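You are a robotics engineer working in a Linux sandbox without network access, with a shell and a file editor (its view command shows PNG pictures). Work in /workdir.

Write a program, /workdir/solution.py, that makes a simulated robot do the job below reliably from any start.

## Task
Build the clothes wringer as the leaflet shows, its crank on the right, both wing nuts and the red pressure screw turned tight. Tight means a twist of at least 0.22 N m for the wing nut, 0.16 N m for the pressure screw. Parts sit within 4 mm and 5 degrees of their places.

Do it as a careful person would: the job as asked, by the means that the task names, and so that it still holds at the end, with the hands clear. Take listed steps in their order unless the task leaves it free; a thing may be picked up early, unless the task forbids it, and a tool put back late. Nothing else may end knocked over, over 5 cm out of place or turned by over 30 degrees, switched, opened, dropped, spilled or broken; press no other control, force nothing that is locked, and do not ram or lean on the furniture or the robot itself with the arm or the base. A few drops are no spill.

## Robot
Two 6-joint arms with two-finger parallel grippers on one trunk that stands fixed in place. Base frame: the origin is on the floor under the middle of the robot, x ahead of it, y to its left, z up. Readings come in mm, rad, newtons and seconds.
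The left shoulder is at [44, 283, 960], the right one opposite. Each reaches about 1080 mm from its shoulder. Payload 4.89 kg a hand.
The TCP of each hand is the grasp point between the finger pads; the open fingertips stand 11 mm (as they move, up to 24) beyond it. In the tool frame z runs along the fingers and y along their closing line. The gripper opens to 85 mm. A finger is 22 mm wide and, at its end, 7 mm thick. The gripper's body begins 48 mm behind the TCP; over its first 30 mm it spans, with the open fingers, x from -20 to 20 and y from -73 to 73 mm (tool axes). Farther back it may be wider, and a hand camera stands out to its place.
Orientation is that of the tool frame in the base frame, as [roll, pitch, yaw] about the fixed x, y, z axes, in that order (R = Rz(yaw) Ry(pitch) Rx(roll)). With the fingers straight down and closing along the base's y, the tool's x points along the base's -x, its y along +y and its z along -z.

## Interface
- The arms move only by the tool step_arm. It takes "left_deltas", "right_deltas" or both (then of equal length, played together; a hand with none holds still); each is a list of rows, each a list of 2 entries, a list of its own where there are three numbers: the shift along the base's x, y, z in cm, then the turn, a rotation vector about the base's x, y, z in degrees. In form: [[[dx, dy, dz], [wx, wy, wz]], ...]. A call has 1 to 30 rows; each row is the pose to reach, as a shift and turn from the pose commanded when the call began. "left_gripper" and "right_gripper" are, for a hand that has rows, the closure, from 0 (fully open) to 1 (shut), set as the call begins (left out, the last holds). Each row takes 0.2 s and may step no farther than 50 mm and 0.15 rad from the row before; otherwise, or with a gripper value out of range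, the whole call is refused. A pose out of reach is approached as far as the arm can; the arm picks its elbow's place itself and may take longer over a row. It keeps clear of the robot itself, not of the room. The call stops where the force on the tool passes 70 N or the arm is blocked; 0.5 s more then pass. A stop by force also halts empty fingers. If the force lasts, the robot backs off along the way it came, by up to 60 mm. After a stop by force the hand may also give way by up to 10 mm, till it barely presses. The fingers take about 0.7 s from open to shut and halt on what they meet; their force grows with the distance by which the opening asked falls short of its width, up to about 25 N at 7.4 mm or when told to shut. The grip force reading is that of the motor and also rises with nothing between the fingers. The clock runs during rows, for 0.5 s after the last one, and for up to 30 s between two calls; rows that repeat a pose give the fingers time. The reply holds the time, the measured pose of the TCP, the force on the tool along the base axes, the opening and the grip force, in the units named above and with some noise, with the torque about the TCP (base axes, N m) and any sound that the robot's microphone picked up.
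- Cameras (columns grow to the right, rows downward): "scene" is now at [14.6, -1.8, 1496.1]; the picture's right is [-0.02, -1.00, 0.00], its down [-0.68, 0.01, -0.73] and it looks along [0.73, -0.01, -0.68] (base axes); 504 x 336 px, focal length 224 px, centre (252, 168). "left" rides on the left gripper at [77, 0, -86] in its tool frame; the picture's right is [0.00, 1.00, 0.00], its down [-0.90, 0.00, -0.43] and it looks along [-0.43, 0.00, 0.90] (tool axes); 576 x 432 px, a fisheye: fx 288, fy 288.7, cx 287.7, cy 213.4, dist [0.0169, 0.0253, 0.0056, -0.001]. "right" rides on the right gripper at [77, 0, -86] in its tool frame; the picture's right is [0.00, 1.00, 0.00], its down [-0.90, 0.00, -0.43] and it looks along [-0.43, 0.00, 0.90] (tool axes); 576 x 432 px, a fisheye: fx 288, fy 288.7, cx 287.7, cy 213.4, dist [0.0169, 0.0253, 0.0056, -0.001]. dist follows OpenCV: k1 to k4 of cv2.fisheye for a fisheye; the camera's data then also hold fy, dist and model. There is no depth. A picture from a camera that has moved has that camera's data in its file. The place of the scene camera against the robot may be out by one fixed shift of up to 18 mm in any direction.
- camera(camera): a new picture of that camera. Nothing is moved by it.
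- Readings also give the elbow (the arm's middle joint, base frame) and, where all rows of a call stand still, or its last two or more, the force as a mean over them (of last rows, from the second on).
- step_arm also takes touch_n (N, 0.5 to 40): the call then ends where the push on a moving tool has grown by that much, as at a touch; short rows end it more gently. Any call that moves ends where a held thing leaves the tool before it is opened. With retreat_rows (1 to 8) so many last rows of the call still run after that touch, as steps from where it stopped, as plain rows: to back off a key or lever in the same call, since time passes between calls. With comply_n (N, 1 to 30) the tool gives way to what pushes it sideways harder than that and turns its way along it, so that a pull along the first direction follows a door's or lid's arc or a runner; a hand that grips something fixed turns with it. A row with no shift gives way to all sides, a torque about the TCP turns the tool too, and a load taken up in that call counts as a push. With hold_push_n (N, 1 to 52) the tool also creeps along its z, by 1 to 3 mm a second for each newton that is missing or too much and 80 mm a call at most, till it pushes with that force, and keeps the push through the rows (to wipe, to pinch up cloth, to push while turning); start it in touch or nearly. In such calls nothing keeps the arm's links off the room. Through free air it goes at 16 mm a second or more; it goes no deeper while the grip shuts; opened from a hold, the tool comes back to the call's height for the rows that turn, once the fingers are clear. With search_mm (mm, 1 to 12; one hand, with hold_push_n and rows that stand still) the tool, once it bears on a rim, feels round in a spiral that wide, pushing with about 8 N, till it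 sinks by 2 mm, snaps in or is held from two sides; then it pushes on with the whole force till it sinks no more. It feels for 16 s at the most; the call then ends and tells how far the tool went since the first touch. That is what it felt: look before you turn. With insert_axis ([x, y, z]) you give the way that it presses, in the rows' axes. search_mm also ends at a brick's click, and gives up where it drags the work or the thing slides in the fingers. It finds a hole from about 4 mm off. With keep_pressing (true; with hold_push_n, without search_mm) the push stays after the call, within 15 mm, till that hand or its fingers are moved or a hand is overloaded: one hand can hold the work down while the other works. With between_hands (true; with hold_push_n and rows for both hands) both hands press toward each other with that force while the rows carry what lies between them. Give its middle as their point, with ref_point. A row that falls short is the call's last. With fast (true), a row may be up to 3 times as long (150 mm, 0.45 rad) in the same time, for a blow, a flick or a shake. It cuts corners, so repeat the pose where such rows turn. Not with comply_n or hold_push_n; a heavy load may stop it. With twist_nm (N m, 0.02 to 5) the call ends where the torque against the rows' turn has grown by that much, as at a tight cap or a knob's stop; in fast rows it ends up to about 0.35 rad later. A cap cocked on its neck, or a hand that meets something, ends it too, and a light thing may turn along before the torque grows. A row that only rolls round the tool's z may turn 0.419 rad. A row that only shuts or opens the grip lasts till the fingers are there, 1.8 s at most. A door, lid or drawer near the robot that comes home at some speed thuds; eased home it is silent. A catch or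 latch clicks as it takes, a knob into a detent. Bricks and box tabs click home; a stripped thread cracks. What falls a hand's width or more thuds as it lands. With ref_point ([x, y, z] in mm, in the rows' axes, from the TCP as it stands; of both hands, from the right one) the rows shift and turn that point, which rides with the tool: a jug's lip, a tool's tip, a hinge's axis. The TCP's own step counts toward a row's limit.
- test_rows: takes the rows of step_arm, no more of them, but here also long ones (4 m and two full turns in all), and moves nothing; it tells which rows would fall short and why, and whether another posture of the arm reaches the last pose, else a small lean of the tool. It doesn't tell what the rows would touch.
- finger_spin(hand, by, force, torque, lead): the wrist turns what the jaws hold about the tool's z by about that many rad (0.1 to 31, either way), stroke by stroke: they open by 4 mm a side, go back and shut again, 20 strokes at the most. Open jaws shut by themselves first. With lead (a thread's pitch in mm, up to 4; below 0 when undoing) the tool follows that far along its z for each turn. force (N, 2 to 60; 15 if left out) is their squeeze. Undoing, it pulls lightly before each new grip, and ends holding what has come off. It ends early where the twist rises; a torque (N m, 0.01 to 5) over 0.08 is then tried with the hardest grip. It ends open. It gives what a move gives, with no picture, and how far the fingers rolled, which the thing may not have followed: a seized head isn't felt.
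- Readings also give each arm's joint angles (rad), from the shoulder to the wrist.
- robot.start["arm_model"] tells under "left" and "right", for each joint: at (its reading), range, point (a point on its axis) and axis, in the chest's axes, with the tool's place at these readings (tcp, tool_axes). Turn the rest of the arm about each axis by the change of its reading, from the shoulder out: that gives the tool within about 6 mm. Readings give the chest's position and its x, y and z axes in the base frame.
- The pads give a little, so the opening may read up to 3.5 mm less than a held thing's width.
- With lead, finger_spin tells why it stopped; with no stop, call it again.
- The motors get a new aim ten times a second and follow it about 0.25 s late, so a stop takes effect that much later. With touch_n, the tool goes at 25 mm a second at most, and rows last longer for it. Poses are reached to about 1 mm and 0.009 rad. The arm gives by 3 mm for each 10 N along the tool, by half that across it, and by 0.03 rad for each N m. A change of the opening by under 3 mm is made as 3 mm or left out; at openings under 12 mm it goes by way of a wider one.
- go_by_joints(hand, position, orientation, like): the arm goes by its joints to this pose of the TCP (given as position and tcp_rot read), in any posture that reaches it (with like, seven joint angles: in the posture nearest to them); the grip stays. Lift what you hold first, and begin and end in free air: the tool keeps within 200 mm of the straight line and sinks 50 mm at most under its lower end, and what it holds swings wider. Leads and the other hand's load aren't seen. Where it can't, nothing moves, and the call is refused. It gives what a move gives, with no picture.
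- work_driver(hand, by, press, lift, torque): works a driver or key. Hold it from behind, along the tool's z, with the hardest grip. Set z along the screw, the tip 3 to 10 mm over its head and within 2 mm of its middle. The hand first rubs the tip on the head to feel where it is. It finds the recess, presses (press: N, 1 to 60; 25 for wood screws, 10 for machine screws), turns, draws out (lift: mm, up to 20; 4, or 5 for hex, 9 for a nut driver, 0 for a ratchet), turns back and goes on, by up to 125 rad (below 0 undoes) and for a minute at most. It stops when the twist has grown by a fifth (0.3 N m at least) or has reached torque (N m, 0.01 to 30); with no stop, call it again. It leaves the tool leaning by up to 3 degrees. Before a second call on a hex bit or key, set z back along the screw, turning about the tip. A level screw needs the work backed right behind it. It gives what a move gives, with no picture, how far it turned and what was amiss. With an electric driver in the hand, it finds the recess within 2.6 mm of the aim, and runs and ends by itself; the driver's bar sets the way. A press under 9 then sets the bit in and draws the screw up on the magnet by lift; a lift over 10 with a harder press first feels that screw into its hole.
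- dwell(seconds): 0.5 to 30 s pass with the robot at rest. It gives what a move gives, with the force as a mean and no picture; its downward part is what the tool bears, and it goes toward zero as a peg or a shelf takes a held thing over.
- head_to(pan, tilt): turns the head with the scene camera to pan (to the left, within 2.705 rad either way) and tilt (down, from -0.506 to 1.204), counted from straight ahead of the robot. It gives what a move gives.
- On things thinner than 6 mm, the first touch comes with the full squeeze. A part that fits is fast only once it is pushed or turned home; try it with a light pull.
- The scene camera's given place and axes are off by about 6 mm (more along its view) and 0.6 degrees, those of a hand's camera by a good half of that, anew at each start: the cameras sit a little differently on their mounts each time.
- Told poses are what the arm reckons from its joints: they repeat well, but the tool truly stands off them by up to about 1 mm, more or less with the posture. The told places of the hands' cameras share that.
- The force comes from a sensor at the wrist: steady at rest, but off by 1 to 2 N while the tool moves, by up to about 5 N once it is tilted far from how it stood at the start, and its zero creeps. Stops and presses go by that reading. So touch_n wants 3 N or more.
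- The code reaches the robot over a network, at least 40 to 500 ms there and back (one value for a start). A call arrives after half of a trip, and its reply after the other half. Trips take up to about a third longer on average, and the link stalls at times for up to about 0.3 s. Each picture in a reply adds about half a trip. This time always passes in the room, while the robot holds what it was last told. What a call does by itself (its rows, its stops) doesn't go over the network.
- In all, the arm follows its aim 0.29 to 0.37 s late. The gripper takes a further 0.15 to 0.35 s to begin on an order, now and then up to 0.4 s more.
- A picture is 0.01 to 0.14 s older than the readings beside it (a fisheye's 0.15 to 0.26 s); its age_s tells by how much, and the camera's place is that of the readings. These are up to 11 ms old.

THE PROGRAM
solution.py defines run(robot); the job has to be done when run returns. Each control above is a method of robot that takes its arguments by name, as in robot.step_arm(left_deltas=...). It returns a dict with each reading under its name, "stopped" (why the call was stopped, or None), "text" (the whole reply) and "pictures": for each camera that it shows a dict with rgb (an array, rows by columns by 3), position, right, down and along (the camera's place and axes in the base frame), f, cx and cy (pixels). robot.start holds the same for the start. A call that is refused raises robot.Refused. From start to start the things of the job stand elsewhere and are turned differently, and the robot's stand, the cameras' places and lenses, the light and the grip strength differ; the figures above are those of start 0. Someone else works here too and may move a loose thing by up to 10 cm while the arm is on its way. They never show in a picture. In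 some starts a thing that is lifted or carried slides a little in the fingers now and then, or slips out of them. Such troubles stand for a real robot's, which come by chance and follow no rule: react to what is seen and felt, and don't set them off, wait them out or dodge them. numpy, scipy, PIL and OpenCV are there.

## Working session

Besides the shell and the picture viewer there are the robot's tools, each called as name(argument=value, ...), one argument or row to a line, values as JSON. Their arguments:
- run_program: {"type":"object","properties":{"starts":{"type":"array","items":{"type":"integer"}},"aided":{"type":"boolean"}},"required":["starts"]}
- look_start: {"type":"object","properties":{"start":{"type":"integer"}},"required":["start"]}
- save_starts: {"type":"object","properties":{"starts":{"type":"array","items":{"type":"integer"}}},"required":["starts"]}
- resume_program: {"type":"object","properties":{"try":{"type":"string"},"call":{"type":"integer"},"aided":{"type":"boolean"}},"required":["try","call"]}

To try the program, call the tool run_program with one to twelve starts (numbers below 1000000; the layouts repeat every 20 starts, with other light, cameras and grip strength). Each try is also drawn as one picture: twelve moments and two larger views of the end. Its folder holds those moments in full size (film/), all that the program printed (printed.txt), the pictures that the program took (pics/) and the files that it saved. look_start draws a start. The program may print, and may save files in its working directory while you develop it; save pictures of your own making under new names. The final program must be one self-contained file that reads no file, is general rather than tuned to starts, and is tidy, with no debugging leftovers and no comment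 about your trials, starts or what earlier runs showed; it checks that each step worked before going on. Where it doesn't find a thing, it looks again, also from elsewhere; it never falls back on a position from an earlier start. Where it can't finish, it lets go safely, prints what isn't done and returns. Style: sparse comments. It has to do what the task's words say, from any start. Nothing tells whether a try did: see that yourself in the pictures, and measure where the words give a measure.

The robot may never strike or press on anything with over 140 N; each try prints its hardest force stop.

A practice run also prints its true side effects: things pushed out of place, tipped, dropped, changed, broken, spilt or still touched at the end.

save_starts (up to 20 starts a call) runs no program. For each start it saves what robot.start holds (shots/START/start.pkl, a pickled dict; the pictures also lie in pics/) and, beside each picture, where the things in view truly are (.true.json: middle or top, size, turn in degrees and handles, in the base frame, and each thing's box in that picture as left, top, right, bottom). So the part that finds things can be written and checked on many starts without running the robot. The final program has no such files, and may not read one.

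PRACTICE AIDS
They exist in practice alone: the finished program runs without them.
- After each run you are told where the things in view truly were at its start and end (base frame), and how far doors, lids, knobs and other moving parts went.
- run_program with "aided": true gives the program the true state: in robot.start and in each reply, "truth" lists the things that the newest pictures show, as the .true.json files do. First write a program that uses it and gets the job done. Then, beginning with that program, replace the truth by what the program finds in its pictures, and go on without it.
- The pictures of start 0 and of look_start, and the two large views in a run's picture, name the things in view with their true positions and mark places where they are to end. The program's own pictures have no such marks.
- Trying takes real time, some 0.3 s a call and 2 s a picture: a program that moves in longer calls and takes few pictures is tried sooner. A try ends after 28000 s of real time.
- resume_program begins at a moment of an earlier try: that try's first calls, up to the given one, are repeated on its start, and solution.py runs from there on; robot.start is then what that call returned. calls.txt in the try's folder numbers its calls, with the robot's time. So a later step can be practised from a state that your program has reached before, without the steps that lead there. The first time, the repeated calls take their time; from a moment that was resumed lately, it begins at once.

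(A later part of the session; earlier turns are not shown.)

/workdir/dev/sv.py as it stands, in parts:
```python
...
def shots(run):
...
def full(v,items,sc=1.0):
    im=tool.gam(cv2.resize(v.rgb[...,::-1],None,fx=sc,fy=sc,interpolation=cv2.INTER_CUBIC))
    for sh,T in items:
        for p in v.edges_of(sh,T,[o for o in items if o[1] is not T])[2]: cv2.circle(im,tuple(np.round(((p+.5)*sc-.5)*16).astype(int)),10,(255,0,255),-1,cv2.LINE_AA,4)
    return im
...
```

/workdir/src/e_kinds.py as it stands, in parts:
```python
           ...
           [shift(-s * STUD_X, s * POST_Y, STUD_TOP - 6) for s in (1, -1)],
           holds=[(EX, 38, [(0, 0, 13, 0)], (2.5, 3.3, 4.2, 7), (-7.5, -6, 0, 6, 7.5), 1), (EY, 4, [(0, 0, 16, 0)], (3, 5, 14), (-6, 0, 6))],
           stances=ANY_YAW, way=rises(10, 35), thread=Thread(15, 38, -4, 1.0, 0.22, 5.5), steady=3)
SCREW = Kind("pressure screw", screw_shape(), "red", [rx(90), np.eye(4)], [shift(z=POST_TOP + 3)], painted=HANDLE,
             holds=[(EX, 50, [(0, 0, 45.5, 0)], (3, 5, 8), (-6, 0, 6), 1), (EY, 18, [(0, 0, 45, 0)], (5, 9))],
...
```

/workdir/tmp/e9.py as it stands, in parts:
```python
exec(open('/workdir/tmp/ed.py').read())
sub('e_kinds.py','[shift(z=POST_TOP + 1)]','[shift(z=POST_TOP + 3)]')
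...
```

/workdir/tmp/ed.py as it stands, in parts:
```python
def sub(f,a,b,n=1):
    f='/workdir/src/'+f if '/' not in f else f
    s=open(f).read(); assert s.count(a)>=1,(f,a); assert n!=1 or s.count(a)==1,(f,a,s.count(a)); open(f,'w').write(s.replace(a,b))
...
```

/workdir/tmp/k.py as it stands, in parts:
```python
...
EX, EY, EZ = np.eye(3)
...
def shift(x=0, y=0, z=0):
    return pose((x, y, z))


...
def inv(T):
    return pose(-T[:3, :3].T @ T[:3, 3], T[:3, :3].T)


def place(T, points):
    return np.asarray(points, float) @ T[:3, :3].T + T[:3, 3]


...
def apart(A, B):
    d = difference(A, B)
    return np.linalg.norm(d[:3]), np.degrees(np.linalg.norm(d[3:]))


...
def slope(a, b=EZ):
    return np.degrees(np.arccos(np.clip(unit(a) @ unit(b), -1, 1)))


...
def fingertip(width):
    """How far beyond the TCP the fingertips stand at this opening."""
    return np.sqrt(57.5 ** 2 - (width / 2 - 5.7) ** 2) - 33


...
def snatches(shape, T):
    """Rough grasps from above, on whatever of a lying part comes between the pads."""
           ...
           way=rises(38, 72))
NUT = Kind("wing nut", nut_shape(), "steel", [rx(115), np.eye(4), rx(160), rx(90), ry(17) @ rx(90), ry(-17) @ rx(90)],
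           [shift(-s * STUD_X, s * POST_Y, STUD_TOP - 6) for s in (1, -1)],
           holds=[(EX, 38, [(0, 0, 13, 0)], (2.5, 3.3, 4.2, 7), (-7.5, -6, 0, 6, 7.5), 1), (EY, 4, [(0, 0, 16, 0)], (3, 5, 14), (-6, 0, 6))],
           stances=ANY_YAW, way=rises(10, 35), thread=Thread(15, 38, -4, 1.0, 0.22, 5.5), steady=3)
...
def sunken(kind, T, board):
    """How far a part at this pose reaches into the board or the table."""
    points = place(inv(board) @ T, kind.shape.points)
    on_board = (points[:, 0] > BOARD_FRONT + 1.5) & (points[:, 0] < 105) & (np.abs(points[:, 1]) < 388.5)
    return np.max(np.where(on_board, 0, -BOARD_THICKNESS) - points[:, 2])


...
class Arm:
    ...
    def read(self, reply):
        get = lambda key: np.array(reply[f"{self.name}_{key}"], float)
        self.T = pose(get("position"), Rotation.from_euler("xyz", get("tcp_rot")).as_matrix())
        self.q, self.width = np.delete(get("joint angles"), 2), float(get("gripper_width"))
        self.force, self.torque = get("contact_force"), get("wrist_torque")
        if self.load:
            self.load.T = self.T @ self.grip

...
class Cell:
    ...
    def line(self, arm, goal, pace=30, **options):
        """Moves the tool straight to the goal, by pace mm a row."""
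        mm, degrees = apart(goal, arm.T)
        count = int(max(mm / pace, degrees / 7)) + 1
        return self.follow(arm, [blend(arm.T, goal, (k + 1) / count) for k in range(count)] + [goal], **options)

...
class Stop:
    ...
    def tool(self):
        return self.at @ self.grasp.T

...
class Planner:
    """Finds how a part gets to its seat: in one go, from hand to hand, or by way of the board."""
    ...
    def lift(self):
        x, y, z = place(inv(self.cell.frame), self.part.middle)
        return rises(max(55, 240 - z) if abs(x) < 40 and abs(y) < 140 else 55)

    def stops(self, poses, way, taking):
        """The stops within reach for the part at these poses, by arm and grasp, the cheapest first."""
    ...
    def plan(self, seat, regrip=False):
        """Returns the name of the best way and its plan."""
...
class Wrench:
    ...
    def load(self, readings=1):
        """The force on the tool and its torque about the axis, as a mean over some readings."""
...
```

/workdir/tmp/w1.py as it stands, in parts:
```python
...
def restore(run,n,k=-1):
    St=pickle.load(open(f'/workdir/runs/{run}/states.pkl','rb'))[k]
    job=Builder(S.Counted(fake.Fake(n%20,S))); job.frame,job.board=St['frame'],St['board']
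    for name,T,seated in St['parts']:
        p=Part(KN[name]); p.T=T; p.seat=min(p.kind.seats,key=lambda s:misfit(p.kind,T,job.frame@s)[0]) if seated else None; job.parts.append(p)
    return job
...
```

```bash
cd /workdir && export OMP_NUM_THREADS=1 OPENBLAS_NUM_THREADS=1 && python3 dev/sv.py 024_start42 2 7 12 && grep -n "pan" runs/024_start50/log.txt | head -3; awk '/=== step 0/{p=1} /=== step 1 /{p=0} p' runs/024_start50/log.txt | grep -E "measure|setback|plan" | cut -c1-170 | sed 's/-0\.0/0/g' | head -20
```

```text
1:26 49s === step 0 drip pan
2:31 90s close drip pan 1.19 (1.9 1.6) (-84.6 351.5 -0.2) 0.69
3:31 90s plan drip pan seat (1.6 left 14.3)
31 90s plan drip pan seat (1.6 left 14.3)
41 107s measure 0.63 83.47 (0.9 -0.6 0.6 0.6 0.7 0.8) (0.6 0.3 0.4) #1
42 108s plan drip pan seat (0.7 left 14.7)
46 118s measure 0.54 240.84 (-0.5 0.1 0.3 -0.7 -0.2 -0.1) (0.2 0.5 0.3) 0.49 750.71 (0.8 0.4 -0.4 0 0.1 0) #2
50 126s setback the part met something over its seat T50:(-46 -29 101)/88.0
55 138s plan drip pan seat (0.8 left 0.6)
59 148s measure 0.59 241.19 (6.2 -0.7 0.1 2.8 17.2 -0.5) (0.2 0.5 0.3) 0.51 708.87 (0 0.7 -0.3 0 0.1 0) #3
60 150s plan drip pan seat (2.4 left 16.6)
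65 166s measure 0.54 264.35 (0.7 0.3 -0.9 1.0 0.1 -0.5) (0.2 0.5 0.2) 0.56 744.90 (-0.6 -0.2 -0.2 0 0.1 0) #4
68 174s setback the part met something over its seat T68:(-38 26 93)/-80.0
73 187s plan drip pan board (1.7 left 0.4)
85 208s plan drip pan seat (1.6 left 14.6)
95 225s measure 0.68 83.47 (0.9 -0.1 1.3 -0.3 -0.9 0.2) (0.3 0.2 0.4) #6
96 227s plan drip pan seat (0.7 left 14.5)
100 237s measure 0.72 174.62 (-0.7 0.4 1.4 -2.6 1.1 -1.1) (0.2 0.3 0.3) 0.52 708.37 (0.7 0.4 -1.4 0 0.1 0) #7
106 250s measure 0.68 400.44 (0.3 0.1 -1.1 2.3 0.1 0.5) (0.2 0.2 0.3) 0.55 853.23 (1.0 -0.3 -1.0 0.0 -0.1 -0.1) #8
```

View /workdir/tmp/a.png

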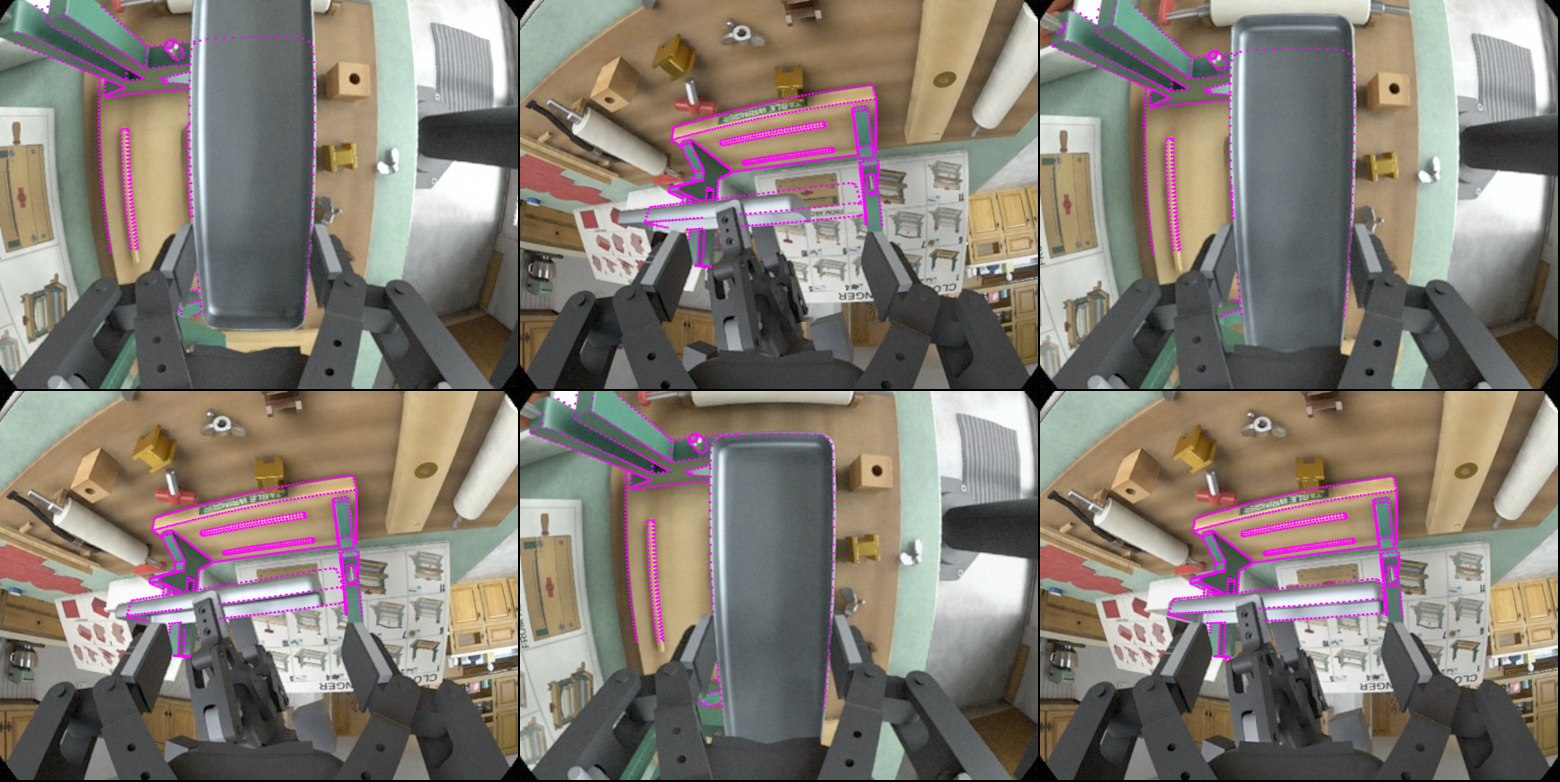

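```bash
cd /workdir && export OMP_NUM_THREADS=1 OPENBLAS_NUM_THREADS=1 && python3 dev/sv.py 024_start42 0 5 10 && cp tmp/a.png tmp/b.png && python3 dev/sv.py 024_start50 0 1 5 && python3 -c "
import cv2,numpy as np
a,b=cv2.imread('tmp/b.png'),cv2.imread('tmp/a.png'); cv2.imwrite('tmp/a.png',np.vstack([a,b]))"; python3 - <<'E'
import json,glob
for n in (42,50):
  for f in sorted(glob.glob(f'/workdir/runs/024_start{n}/pics/*.json'))[:24]:
    d=json.load(open(f)); 
    if 'true' in f: print(f)
  print([x.split('/')[-1] for x in glob.glob(f'/workdir/runs/024_start{n}/*')])
E
head -c 1500 runs/024_start42/printed.txt
```

```text
['log.txt', 'film', 'calls.txt', 'solution.py', 'printed.txt', 'shots.pkl', 'pics', 'film.png', 'states.pkl']
['log.txt', 'film', 'calls.txt', 'solution.py', 'printed.txt', 'shots.pkl', 'pics', 'film.png', 'states.pkl']
reached step 13 time 3080.2 setbacks 4
```

View /workdir/tmp/a.png

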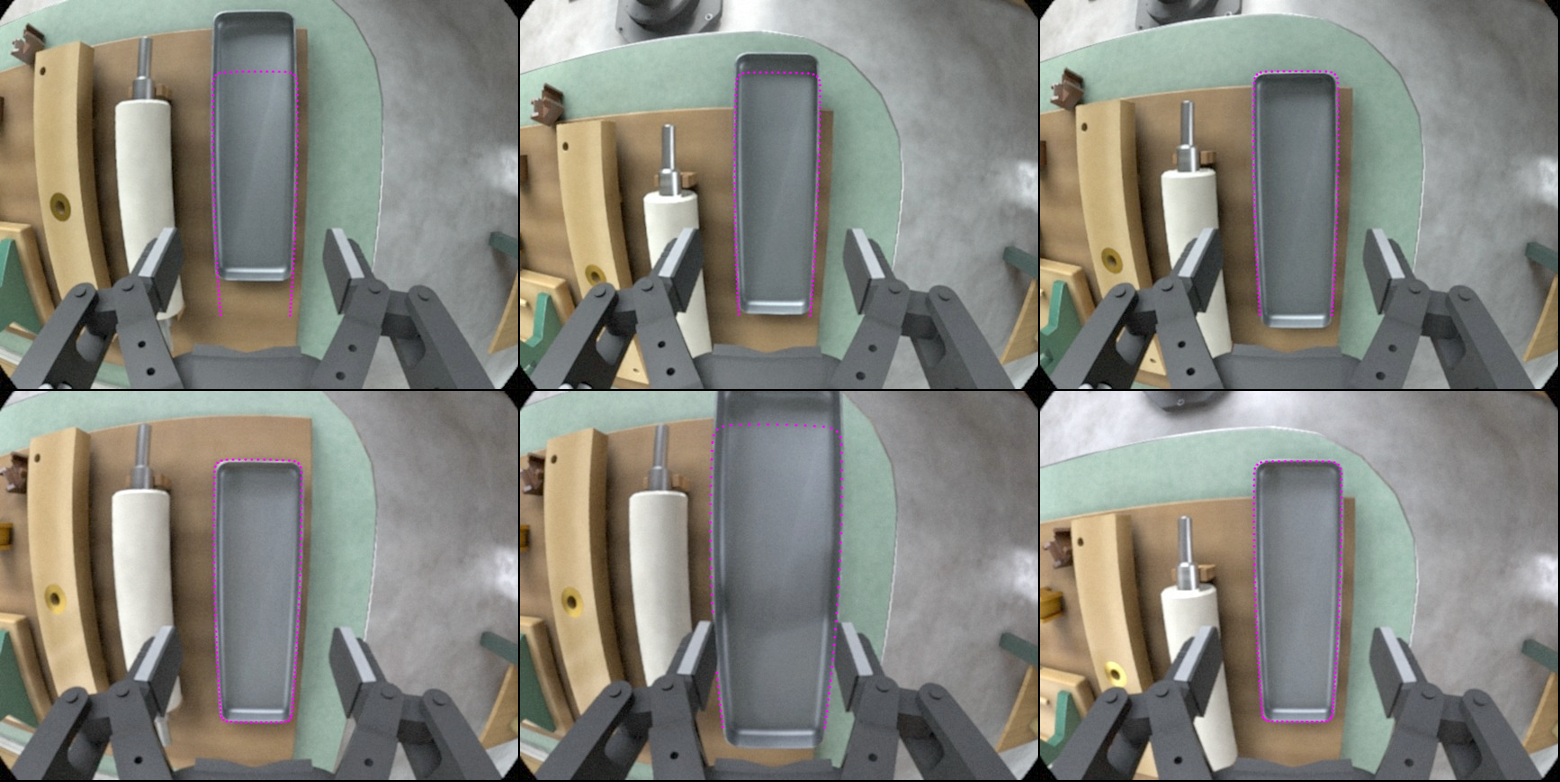

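```bash
cd /workdir && cat tmp/w7.py; for s in 44 46 50 56; do echo "== $s"; grep -B7 -A1 "fingers missed" runs/024_start$s/log.txt | grep -E "close|plan|pregrasp|grip|setback" | cut -c1-150 | sed 's/-0\.0/0/g; s/wing nut //' ; done
```

```text
from w5 import *
def remeasure(kind,T0,views,others,board,new):
    own=views[0]; pad=own.tool@shift(z=fingertip(own.width)-8)
    def fitted(T):
        b=Body(kind.shape,T,(2,0.5,2,0.03,0.08,0.03),pad); fit([b],[v.but(play=(0.15,0.0005) if v.name==own.name else (1,0.002)) for v in views],others,(4,3,2,1.5)); return b
    first=fitted(T0)
    if first.support>0.6 and not new: return first
    across,tried=np.linspace(-10,10,11),[]; shifts=box(across,[0],across)@pad[:3,:3].T
    for degrees in np.arange(-30,31,2.5 if kind.long else 6):
        T=pad@ry(degrees)@inv(pad)@T0; sc=match(kind,T,views,board if new else None,others,shifts)-(0.012 if new else 0.004)*np.linalg.norm(shifts,axis=1)-abs(degrees)/500; tried.append((sc.max(),shift(*shifts[sc.argmax()])@T))
    bs=[first]+[fitted(T) for _,T in sorted(tried,key=lambda t:-t[0])[:2]]
    def merit(b):
        mm,dg=apart(b.T@inv(T0)@pad,pad)
        return b.support+match(kind,b.T,views,board,others)[0]-0.02*mm-dg/200 if new else b.support+0.04*(b is first)
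    return max(bs,key=merit)
rng=np.random.default_rng(0); res={}
for n in (50,41,42,45,48,51,57):
    run=f'023_start{n}'; S=pickle.load(open(f'/workdir/runs/{run}/shots.pkl','rb')); St=pickle.load(open(f'/workdir/runs/{run}/states.pkl','rb')); board=St[0]['board']; step=0
    for l in open(f'/workdir/runs/{run}/log.txt'):
        if '=== step' in l: step=int(l.split()[4])
        if ' measure ' not in l: continue
        k=int(l.split('#')[1].split()[0]); s=S[k]; kind=KN[s['bodies'][0][0]]; T0=s['bodies'][0][1]
        if n==50 and k not in (6,9,10): continue
        vs=views_of(s); own=vs[0]; pad=own.tool@shift(z=fingertip(own.width)-8)
        if n==50: T0=own.tool@shift(*-np.array((2,0.8,12.1) if k==6 else (5.3,0.7,10.1)))@inv(own.tool)@T0
        others=[(FRAME,St[step]['frame'])]+[(KN[nm].shape,T) for nm,T,seated in St[step]['parts'] if seated]
        for sh in (('old',1.5) if kind is PAN else ('-',)):
          if kind is PAN: PAN.shape=PAN.painted=shapes[sh]
          for trial in range(2):
            a=rng.uniform(0,6.3); T1=pad@shift(4*np.cos(a),0,4*np.sin(a))@ry(rng.choice((-8,8)))@inv(pad)@T0 if trial else T0
            for new in (0,1):
                b=remeasure(kind,T1,vs,others,board,new); d=np.linalg.norm(place(b.T,kind.shape.corners)-place(T0,kind.shape.corners),axis=1).max() if kind.painted is not RUBBER else np.linalg.norm(place(b.T,[(-99,0,0),(99,0,0)])-place(T0,[(-99,0,0),(99,0,0)]),axis=1).max()
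                res.setdefault((kind.name,sh,len(vs)>1),{}).setdefault((trial,new),[]).append(d)
                if n==50: print(k,sh,trial,new,'%.1f'%d,end=' | ')
print()
for key,r in sorted(res.items(),key=str): print(*key,len(r[0,0]),*['%s: %.1f/%d'%(k,np.median(v),(np.array(v)>4).sum()) for k,v in r.items()])
== 44
408 865s close 1.07 (2.6 6.3) (-236.9 36.5 -3.2) 86.70
408 865s plan aside (6.5 left 0.0)
410 889s pregrasp 0.49 152.57 (0.0 0 -0.7 0 -0.4 0.0) #49
416 903s grip 0.00 24.08 (-5.2 2.8 9.7)
417 905s setback the fingers missed the part T417:(-236 48 -2)/168.0 417:(-237 -21 -2)/-23.0
423 920s close 0.78 (3.8 21.4) (-237.3 37.4 0.5) 104.96
425 934s close 0.96 (1.5 6.5) (-237.9 37.8 -3.1) 86.09
425 934s plan aside (6.4 left 25.0)
427 960s pregrasp 0.51 82.62 (-0.4 0.7 -0.1 0.2 0.7 -0.9) #50
433 970s grip 0.00 10.46 (-2.2 0.0 5.3)
434 971s setback the fingers missed the part T434:(-243 43 -3)/178.0 434:(-237 -21 -2)/-23.0
440 985s close 0.92 (8.0 8.4) (-244.5 33.1 -3.7) 88.51
440 985s plan aside (7.5 right 0.0)
443 1016s pregrasp 0.50 166.59 (1.0 -0.3 -0.4 -1.0 0.3 0.2) #51
449 1026s grip 0.00 23.58 (-2.9 0.6 8.8)
450 1028s setback the fingers missed the part T450:(-236 44 -2)/-178.0 450:(-237 -21 -2)/-23.0
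456 1042s close 0.88 (7.6 5.1) (-236.1 34.2 -2.8) 88.60
1133 2642s close 0.95 (1.8 2.7) (-234.4 -11.3 -2.3) 91.58
1133 2642s plan aside (8.6 right 0.0)
1135 2664s pregrasp 0.42 164.81 (0.1 -0.1 0.3 0.8 0.5 -0.5) #83
1141 2674s grip 0.00 23.63 (0.1 2.5 7.2)
1142 2676s setback the fingers missed the part T1142:(-15 109 210)/29.0 1142:(-240 -23 -3)/-41.0
1148 2690s close 0.92 (4.1 18.1) (-232.4 -15.1 -3.1) 86.87
1148 2690s plan aside (7.9 left 25.0)
1151 2724s pregrasp 0.36 154.70 (-0.6 -0.3 -1.5 -0.4 -0.6 0.9) #84
1157 2734s grip 0.00 26.70 (1.1 0.5 0.5)
1158 2735s setback the fingers missed the part T1158:(-247 -2 -3)/-40.0
1164 2750s close 0.33 (13.4 136.8) (-243.5 -15.5 3.2) 112.28
1182 2812s close 0.94 (1.2 3.6) (-239.5 5.6 -2.4) 90.88
1182 2812s plan aside (6.7 left 0.0)
1185 2839s pregrasp 0.50 165.83 (-0.6 0.5 -0.6 -0.1 1.0 0.4) #85
1191 2848s grip 0.00 24.03 (-2.3 1.9 7.1)
1192 2850s setback the fingers missed the part T1192:(-247 -2 -3)/-45.0
1198 2865s close 0.84 (1.3 4.3) (-239.2 5.6 -3.2) 90.56
1200 2876s close 0.82 (1.2 5.0) (-239.2 5.6 -3.0) 91.22
1202 2896s close 0.91 (1.4 5.2) (-239.1 5.4 -3.1) 89.96
1202 2896s plan aside (5.8 left 25.0)
1205 2922s pregrasp 0.48 153.36 (-1.0 -0.1 -0.9 0.6 0.5 -0.2) #86
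1211 2931s grip 0.00 11.39 (0.6 1.9 0.6)
1212 2933s setback the fingers missed the part T1212:(-250 0 -4)/-29.0
1218 2947s close 0.82 (6.6 34.6) (-244.7 8.3 0.1) 112.19
== 46
650 1458s close 1.03 (1.0 2.5) (-239.2 10.7 -2.6) 86.06
650 1458s plan aside (5.4 left 0.0)
652 1479s pregrasp 0.46 150.36 (-0.2 0.2 -0.7 -0.3 0 -0.4) #58
658 1489s grip 0.00 11.16 (0.5 0.0 0.4)
659 1491s setback the fingers missed the part T659:(-241 25 -2)/139.0 659:(-15 110 211)/41.0
665 1505s close 1.04 (11.3 8.6) (-248.8 16.8 -3.1) 91.55
== 50
757 1614s close 1.01 (0.4 1.7) (-234.7 -88.1 0.2) 113.53
757 1614s plan aside (9.1 right 25.0)
759 1629s pregrasp 0.49 148.41 (-0.4 0.1 -0.4 0 -0.1 1.4) #64
765 1638s grip 0.00 11.36 (0.4 -0.5 3.3)
766 1639s setback the fingers missed the part T766:(-14 109 210)/46.0 766:(-242 -82 -4)/-127.0
772 1654s close 1.01 (0.7 1.1) (-235.6 -88.6 0.2) 110.77
== 56
854 1793s close 1.07 (1.5 7.3) (-234.3 19.8 -3.5) 87.44
854 1793s plan aside (8.9 right 25.0)
857 1819s pregrasp 0.47 112.75 (-1.0 1.0 0.1 0 -0.6 1.7) #67
863 1828s grip 0.00 10.82 (0.8 0.2 0.8)
864 1830s setback the fingers missed the part T864:(-244 27 -4)/-154.0
870 1844s close 1.03 (5.1 29.6) (-238.3 19.1 0.9) 113.31
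870 1844s plan aside (8.7 right 25.0)
873 1862s pregrasp 0.50 139.64 (-1.6 0.8 0.5 -1.0 -0.4 -1.4) #68
879 1872s grip 0.00 11.29 (2.2 0.3 4.4)
880 1874s setback the fingers missed the part T880:(-244 27 -4)/-153.0
886 1888s close 0.97 (2.5 5.0) (-239.3 18.9 0.2) 114.16
```

```bash
cd /workdir && export OMP_NUM_THREADS=1 OPENBLAS_NUM_THREADS=1 && cat > tmp/y3.py <<'E'
from w1 import *
for n in (44,46,50,56,42,43,47,49,53,57,59):
    run=f'024_start{n}'; St=pickle.load(open(f'/workdir/runs/{run}/states.pkl','rb'))[0]
    print(n,[(np.round(place(inv(St['board']),place(T,NUT.shape.middle))).tolist(),round(float(slope(T[:3,2])))) for name,T,s in St['parts'] if name=='wing nut' and T is not None], sum('missed the part' in l for l in open(f'/workdir/runs/{run}/log.txt')))
E
python3 tmp/y3.py; python3 dev/sv.py 024_start44 49:c 50:c 51:c 83:c 84:c 85:c 86:c 87:c && cp tmp/a.png tmp/b.png;  python3 dev/sv.py 024_start56 67:c 68:c 69:c 67:cn 69:cn; python3 -c "
import cv2,numpy as np
a,b=cv2.imread('tmp/b.png'),cv2.imread('tmp/a.png'); cv2.imwrite('tmp/a.png',np.vstack([a,b]))"
```

```text
44 [([-234.0, 47.0, -3.0], 88), ([-237.0, -21.0, -2.0], 92)] 7
46 [([-231.0, 17.0, -2.0], 89), ([-108.0, -54.0, 5.0], 114)] 1
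50 [([-247.0, 13.0, -4.0], 97), ([-242.0, -82.0, -4.0], 112)] 1
56 [([-129.0, -19.0, 5.0], 117), ([-238.0, 30.0, -3.0], 95)] 2
42 [([-162.0, 23.0, 2.0], 118), ([-241.0, -32.0, -4.0], 92)] 0
43 [([-162.0, 0.0, 6.0], 112), ([-106.0, 44.0, 7.0], 109)] 0
47 [([-231.0, -30.0, -2.0], 154), ([-132.0, 19.0, 7.0], 109)] 0
49 [([-218.0, 27.0, 3.0], 114), ([-212.0, -71.0, 4.0], 116)] 0
53 [([-188.0, 49.0, 6.0], 115), ([-191.0, -67.0, 5.0], 112)] 0
57 [([-132.0, -1.0, 3.0], 110), ([-120.0, 59.0, 4.0], 114)] 0
59 [([-199.0, -54.0, 6.0], 120), ([-183.0, 53.0, 2.0], 101)] 0
```

View /workdir/tmp/a.png

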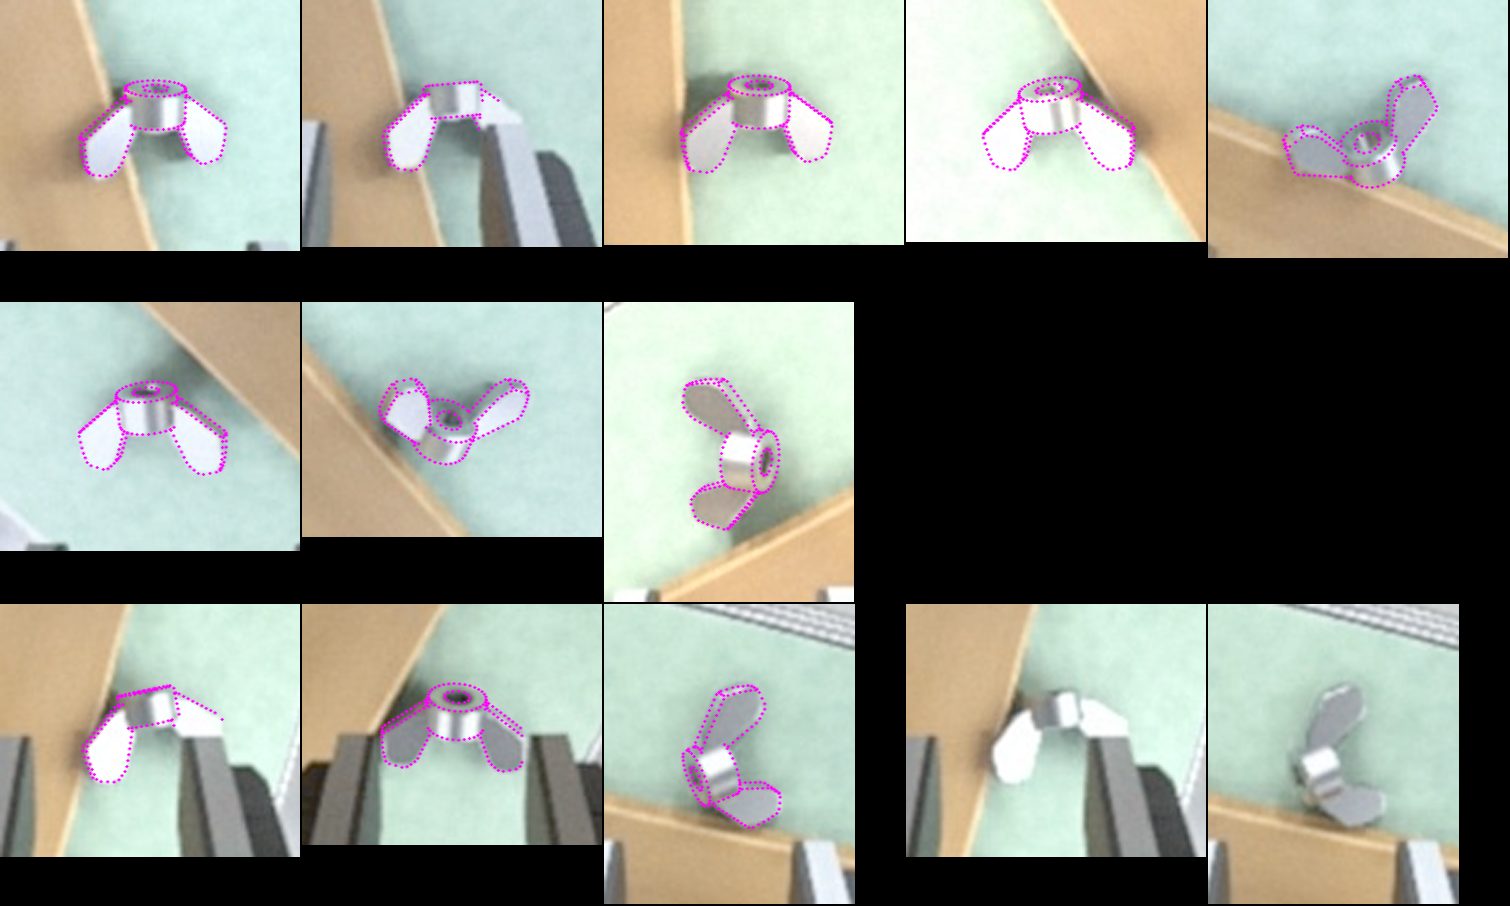

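```bash
cd /workdir && for f in runs/02[234]_start*/log.txt; do awk -v f=${f:5:11} '/ plan /{p=$0} / grip /{ if (p ~ /wing nut/) { n=split(p,a," "); printf "%s %s %s %s -> %s/%s z%s\n", f, a[6], a[7], a[n], $4, $5, $8 } }' $f; done | awk '{k=$6; if ($2=="aside" || $6 !~ /38.00/ || $6 ~ /^0.00/) print}' | tr -d '()' | column -c 200; grep -c "grip .* 38.00" runs/024_start*/log.txt | tr '\n' ' '
```

```text
runs/024_start42/log.txt:0 runs/024_start43/log.txt:0 runs/024_start44/log.txt:0 runs/024_start45/log.txt:0 runs/024_start46/log.txt:0 runs/024_start47/log.txt:0 runs/024_start49/log.txt:0 runs/024_start50/log.txt:0 runs/024_start53/log.txt:0 runs/024_start56/log.txt:0 runs/024_start57/log.txt:0 runs/024_start59/log.txt:0 bash: column: command not found
```

```bash
cd /workdir && cat > tmp/y4.py <<'E'
import glob,re,collections
C=collections.Counter()
for f in sorted(glob.glob('runs/02[234]_start*/log.txt')):
    out=[];p=None;c=''
    for l in open(f):
        w=l.split()
        if ' close wing' in l: c=' '.join(w[-4:])
        if ' plan ' in l: p=l
        if ' grip ' in l and p and 'wing nut' in p:
            q=p.split(); key=(q[5],round(float(w[4])),'miss' if float(w[3])<1.5 else 'ok')
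            if q[5]=='aside': out.append('[%s lean%s %s/%s z%s]'%(c,q[-1][:-3],w[3],w[4],w[-1][:-1]))
            else: C[key]+=1
    if out: print(f[5:16],*out)
print(C)
E
python3 tmp/y4.py
```

```text
023_start42 [(-246.7 -23.5 -2.9) 90.90 lean0 9.20/8.96 z0.0] [(-107.6 -156.6 6.8) 92.57 lean0 12.80/12.40 z0.3] [(-111.0 -159.7 6.0) 90.85 lean0 33.10/31.75 z-0.3] [(-108.8 -156.4 7.2) 91.62 lean0 12.40/12.29 z-0.7] [(-109.2 -157.8 7.3) 91.16 lean0 12.10/12.27 z0.0] [(-108.7 -157.1 7.1) 92.27 lean0 12.40/12.26 z-0.6] [(-108.7 -157.5 7.4) 92.72 lean0 12.40/12.30 z-0.1] [(-108.8 -157.5 7.3) 91.65 lean0 12.40/12.25 z-0.1] [(-108.3 -158.3 6.9) 92.41 lean0 12.40/12.29 z0.1] [(-106.9 -158.4 6.9) 89.84 lean0 13.10/12.92 z0.0] [(-104.5 -160.5 7.4) 92.80 lean0 13.10/12.48 z0.4] [(-102.0 -159.0 6.3) 90.06 lean0 12.80/12.44 z1.5] [(-104.7 -164.5 5.7) 88.89 lean0 13.10/12.56 z0.6]
023_start59 [(-204.5 -47.8 9.3) 115.05 lean0 9.70/12.65 z5.0]
024_start42 [(-246.7 -23.4 -3.2) 91.73 lean0 8.80/9.16 z2.3]
024_start44 [(-236.9 36.5 -3.2) 86.70 lean0 0.00/24.08 z9.7] [(-237.9 37.8 -3.1) 86.09 lean25 0.00/10.46 z5.3] [(-244.5 33.1 -3.7) 88.51 lean0 0.00/23.58 z8.8] [(-236.5 34.2 -2.8) 89.70 lean0 9.10/8.52 z0.6] [(-234.4 -11.3 -2.3) 91.58 lean0 0.00/23.63 z7.2] [(-232.4 -15.1 -3.1) 86.87 lean25 0.00/26.70 z0.5] [(-239.5 5.6 -2.4) 90.88 lean0 0.00/24.03 z7.1] [(-239.1 5.4 -3.1) 89.96 lean25 0.00/11.39 z0.6] [(-244.8 8.0 0.8) 116.61 lean0 9.10/10.14 z2.8]
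024_start46 [(-239.2 10.7 -2.6) 86.06 lean0 0.00/11.16 z0.4] [(-248.8 16.8 -3.1) 91.55 lean0 9.20/9.68 z1.2]
024_start50 [(-234.7 -88.1 0.2) 113.53 lean25 0.00/11.36 z3.3]
024_start56 [(-234.3 19.8 -3.5) 87.44 lean25 0.00/10.82 z0.8] [(-238.3 19.1 0.9) 113.31 lean25 0.00/11.29 z4.4] [(-239.3 18.9 0.2) 114.16 lean0 9.10/12.83 z6.9]
024_start59 [(-204.3 -47.4 10.5) 119.65 lean0 9.20/11.16 z1.0]
Counter({('seat', 38, 'ok'): 40, ('board', 38, 'ok'): 4})
```

```bash
cd /workdir && export OMP_NUM_THREADS=1 OPENBLAS_NUM_THREADS=1 && cat > tmp/y5.py <<'E'
from w1 import *
import cv2
def draw(job,T,stops):
    ims=[]
    for s in stops:
        im=np.full((220,220,3),255,np.uint8); c=place(inv(job.board)@T,NUT.shape.middle)
        px=lambda p:tuple(np.int32(((p[0]-c[0])*3+110,110-(p[1]-c[1])*3)).tolist())
        cv2.line(im,px((-225,c[1]-50)),px((-225,c[1]+50)),(0,120,200),2)
        for p in place(inv(job.board)@T,NUT.shape.points): cv2.circle(im,px(p),1,(int(255-(p[2]+9)*15),0,int((p[2]+9)*15)),-1)
        w=s.grasp.width; t=fingertip(w); B=inv(job.board)@s.tool
        for sg in (1,-1):
            cv2.polylines(im,[np.int32([px(place(B,(x,sg*(w/2+d),t-2))) for x,d in ((-11,0),(11,0),(11,6.5),(-11,6.5))])],True,(0,150,0),1)
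        cv2.putText(im,'w%.0f l%.0f z%.1f g%.1f s%.1f o%.0f'%(w,slope(s.tool[:3,2],-EZ),place(B,(0,0,t))[2]+9,s.grasp.cost,s.cost,s.opening-w),(2,12),0,0.4,(0,0,0))
        ims.append(im)
    return np.hstack(ims+[np.full((220,220,3),255,np.uint8)]*(7-len(ims)))
rows=[]
for n,k in ((44,49),(44,83),(44,85),(46,58),(50,64),(56,67)):
    run=f'024_start{n}'; job=restore(run,n,9); sh=pickle.load(open(f'/workdir/runs/{run}/shots.pkl','rb'))
    T=sh[k]['bodies'][0][1]; p=min(job.parts[9:11],key=lambda p:apart(p.T,T)[0]); p.T=shift(z=np.clip(sunken(NUT,T,job.board),0,4))@T
    P=Planner(job,p); P.grasps={job.arms[0]:NUT.grasps+list(snatches(NUT.shape,p.T))}
    st=[v[0] for v in P.stops([(p.T,0)],P.lift(),True).values()]
    good=sorted([s for s in st if np.isfinite(s.cost)],key=lambda s:s.cost+s.grasp.cost)
    out=[]
    for s in good:
        if all(abs(s.grasp.width-o.grasp.width)>1.5 or abs(s.tool[:3,1]@o.tool[:3,1])<0.9 or abs(s.tool[2,2]-o.tool[2,2])>0.05 for o in out): out.append(s)
    rows.append(draw(job,p.T,out[:7]))
cv2.imwrite('tmp/a.png',np.vstack(rows))
E
time python3 tmp/y5.py
```

```text
real	0m24.536s
user	0m24.385s
sys	0m0.116s
```

View /workdir/tmp/a.png

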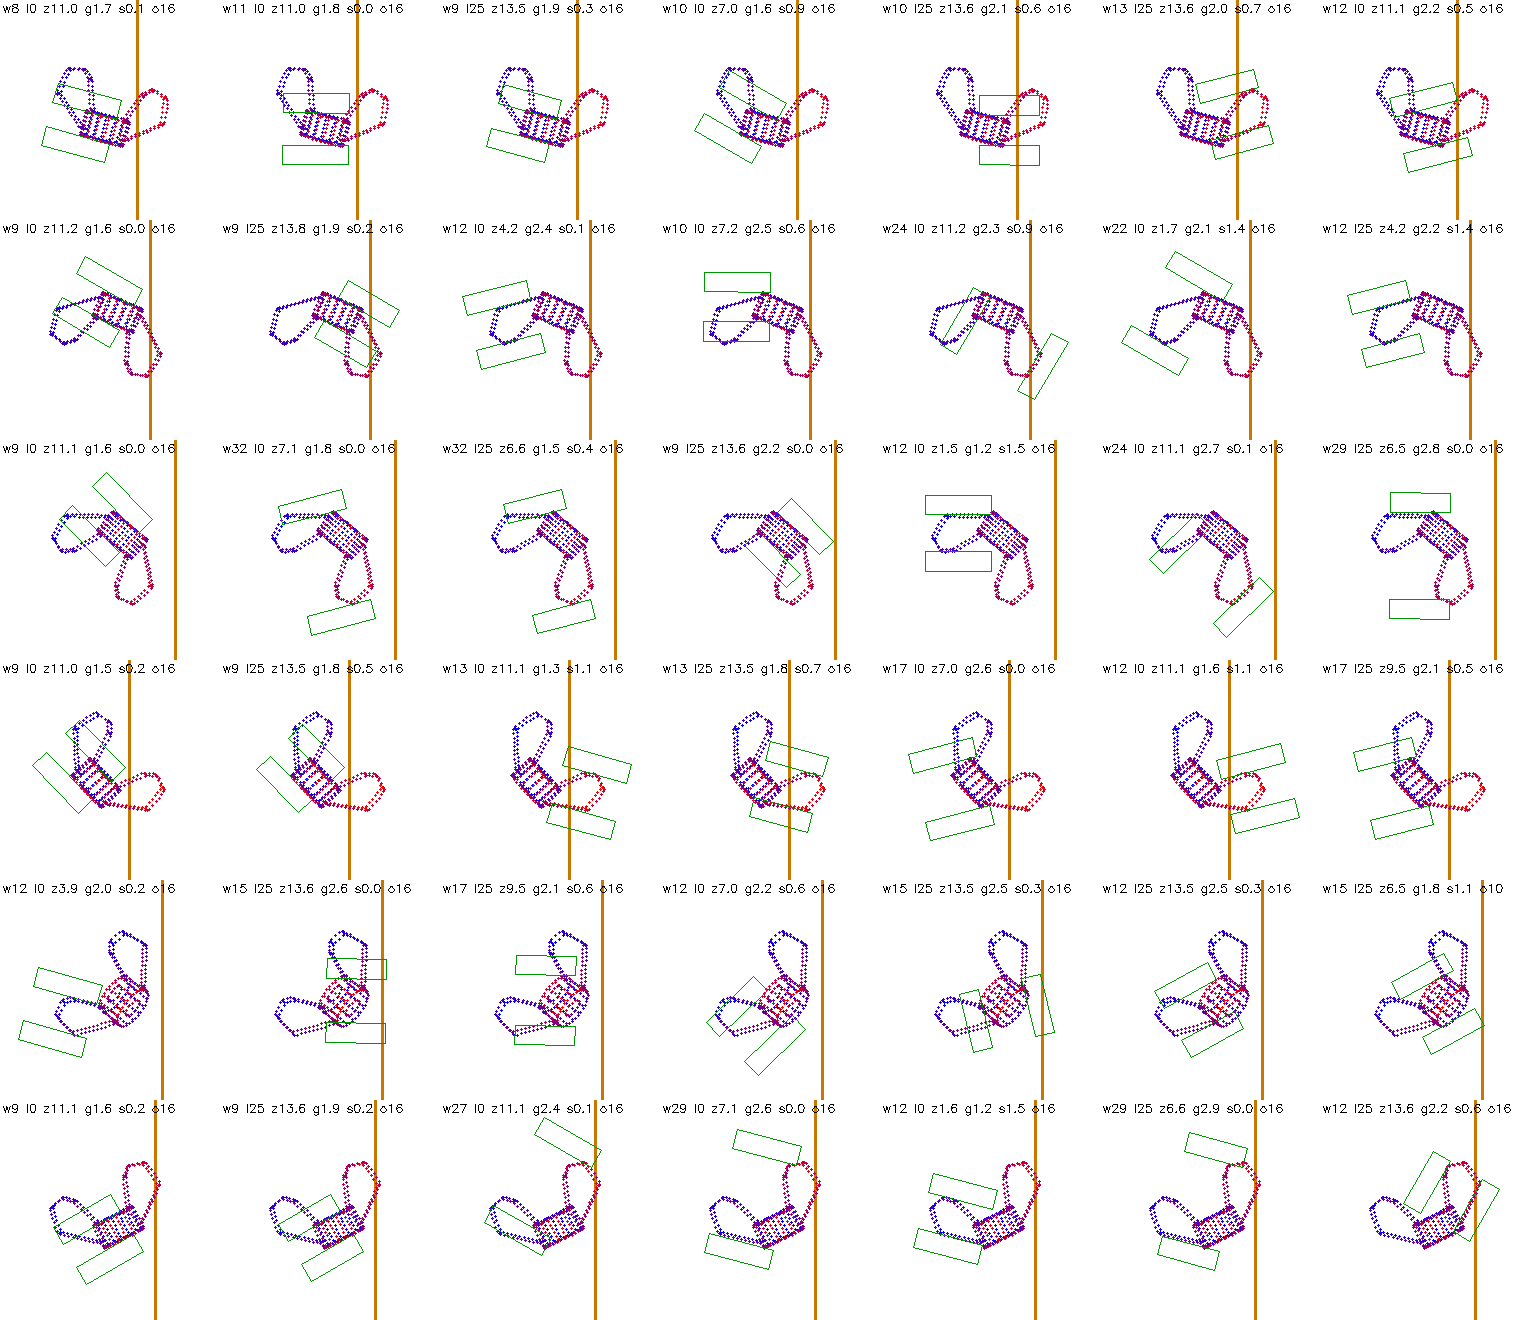

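```bash
cd /workdir && export OMP_NUM_THREADS=1 OPENBLAS_NUM_THREADS=1 && cp -r src tmp/src_ctx8 && cat tmp/ed.py && cat > tmp/e1.py <<'E'
exec(open('tmp/ed.py').read())
sub('src/e_kinds.py','''           holds=[(EX, 38, [(0, 0, 13, 0)], (2.5, 3.3, 4.2, 7), (-7.5, -6, 0, 6, 7.5), 1), (EY, 4, [(0, 0, 16, 0)], (3, 5, 14), (-6, 0, 6))],
''','''           holds=[(EX, 38, [(0, 0, 13, 0)], (2.5, 3.3, 4.2, 7), (-7.5, -6, 0, 6, 7.5), 1),
                  (EY, 4, [(0, 0, 16, 0)], (3, 5, 14), (-6, 0, 6)), (EZ, 8.9, [(0, 0, 4.15, 0)], (-3.6,), (-4, 0, 4), 0.5)],
''')
E
python3 tmp/e1.py && ./mk.sh && cat > tmp/y6.py <<'E'
from w1 import *
import time
print([(round(slope(g.T[:3,2],EY)),round(g.cost,1)) for g in NUT.grasps if g.width==8.9])
for n,k in ((44,49),(44,50),(44,51),(44,83),(44,84),(44,85),(46,58),(50,64),(56,67),(56,68)):
    run=f'024_start{n}'; job=restore(run,n,9); sh=pickle.load(open(f'/workdir/runs/{run}/shots.pkl','rb'))
    T=sh[k]['bodies'][0][1]; p=min(job.parts[9:11],key=lambda p:apart(p.T,T)[0]); p.T=shift(z=np.clip(sunken(NUT,T,job.board),0,4))@T
    t=time.time(); how,pl=Planner(job,p).plan(NUT.seats[0]); print(n,k,how,'%.1f w%.1f lean %.0f open %.0f'%(pl.cost,pl.first.grasp.width,slope(pl.first.tool[:3,2],-EZ),pl.first.opening), 'rest %.0f'%slope(pl.then.at[:3,2]),'%.0fs'%(time.time()-t))
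E
python3 tmp/y6.py
```

```text
def sub(f,a,b,n=1):
    f='/workdir/src/'+f if '/' not in f else f
    s=open(f).read(); assert s.count(a)>=1,(f,a); assert n!=1 or s.count(a)==1,(f,a,s.count(a)); open(f,'w').write(s.replace(a,b))
def between(f,a,b,new):
    f='/workdir/src/'+f if '/' not in f else f
    s=open(f).read(); i=s.index(a); j=s.index(b,i) if b else len(s); open(f,'w').write(s[:i]+new+s[j:])
[(0, np.float64(0.8)), (0, np.float64(0.5)), (0, np.float64(0.8)), (0, np.float64(0.8)), (0, np.float64(0.5)), (0, np.float64(0.8)), (15, np.float64(1.1)), (15, np.float64(1.1)), (165, np.float64(1.1)), (165, np.float64(1.1)), (180, np.float64(0.8)), (180, np.float64(0.5)), (180, np.float64(0.8)), (180, np.float64(0.8)), (180, np.float64(0.5)), (180, np.float64(0.8)), (165, np.float64(1.1)), (165, np.float64(1.1)), (15, np.float64(1.1)), (15, np.float64(1.1))]
44 49 board 3.5 w8.9 lean 19 open 25 rest 115 9s
44 50 board 3.5 w8.9 lean 18 open 25 rest 115 9s
44 51 board 3.6 w8.9 lean 16 open 25 rest 115 10s
44 83 board 3.6 w8.9 lean 14 open 25 rest 115 10s
44 84 board 4.6 w8.9 lean 16 open 25 rest 115 10s
44 85 board 3.5 w8.9 lean 17 open 25 rest 115 9s
46 58 board 3.9 w8.9 lean 21 open 25 rest 115 14s
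50 64 board 3.8 w8.9 lean 24 open 25 rest 115 9s
56 67 board 3.5 w8.9 lean 16 open 25 rest 115 11s
56 68 board 3.4 w8.9 lean 24 open 25 rest 115 12s
```

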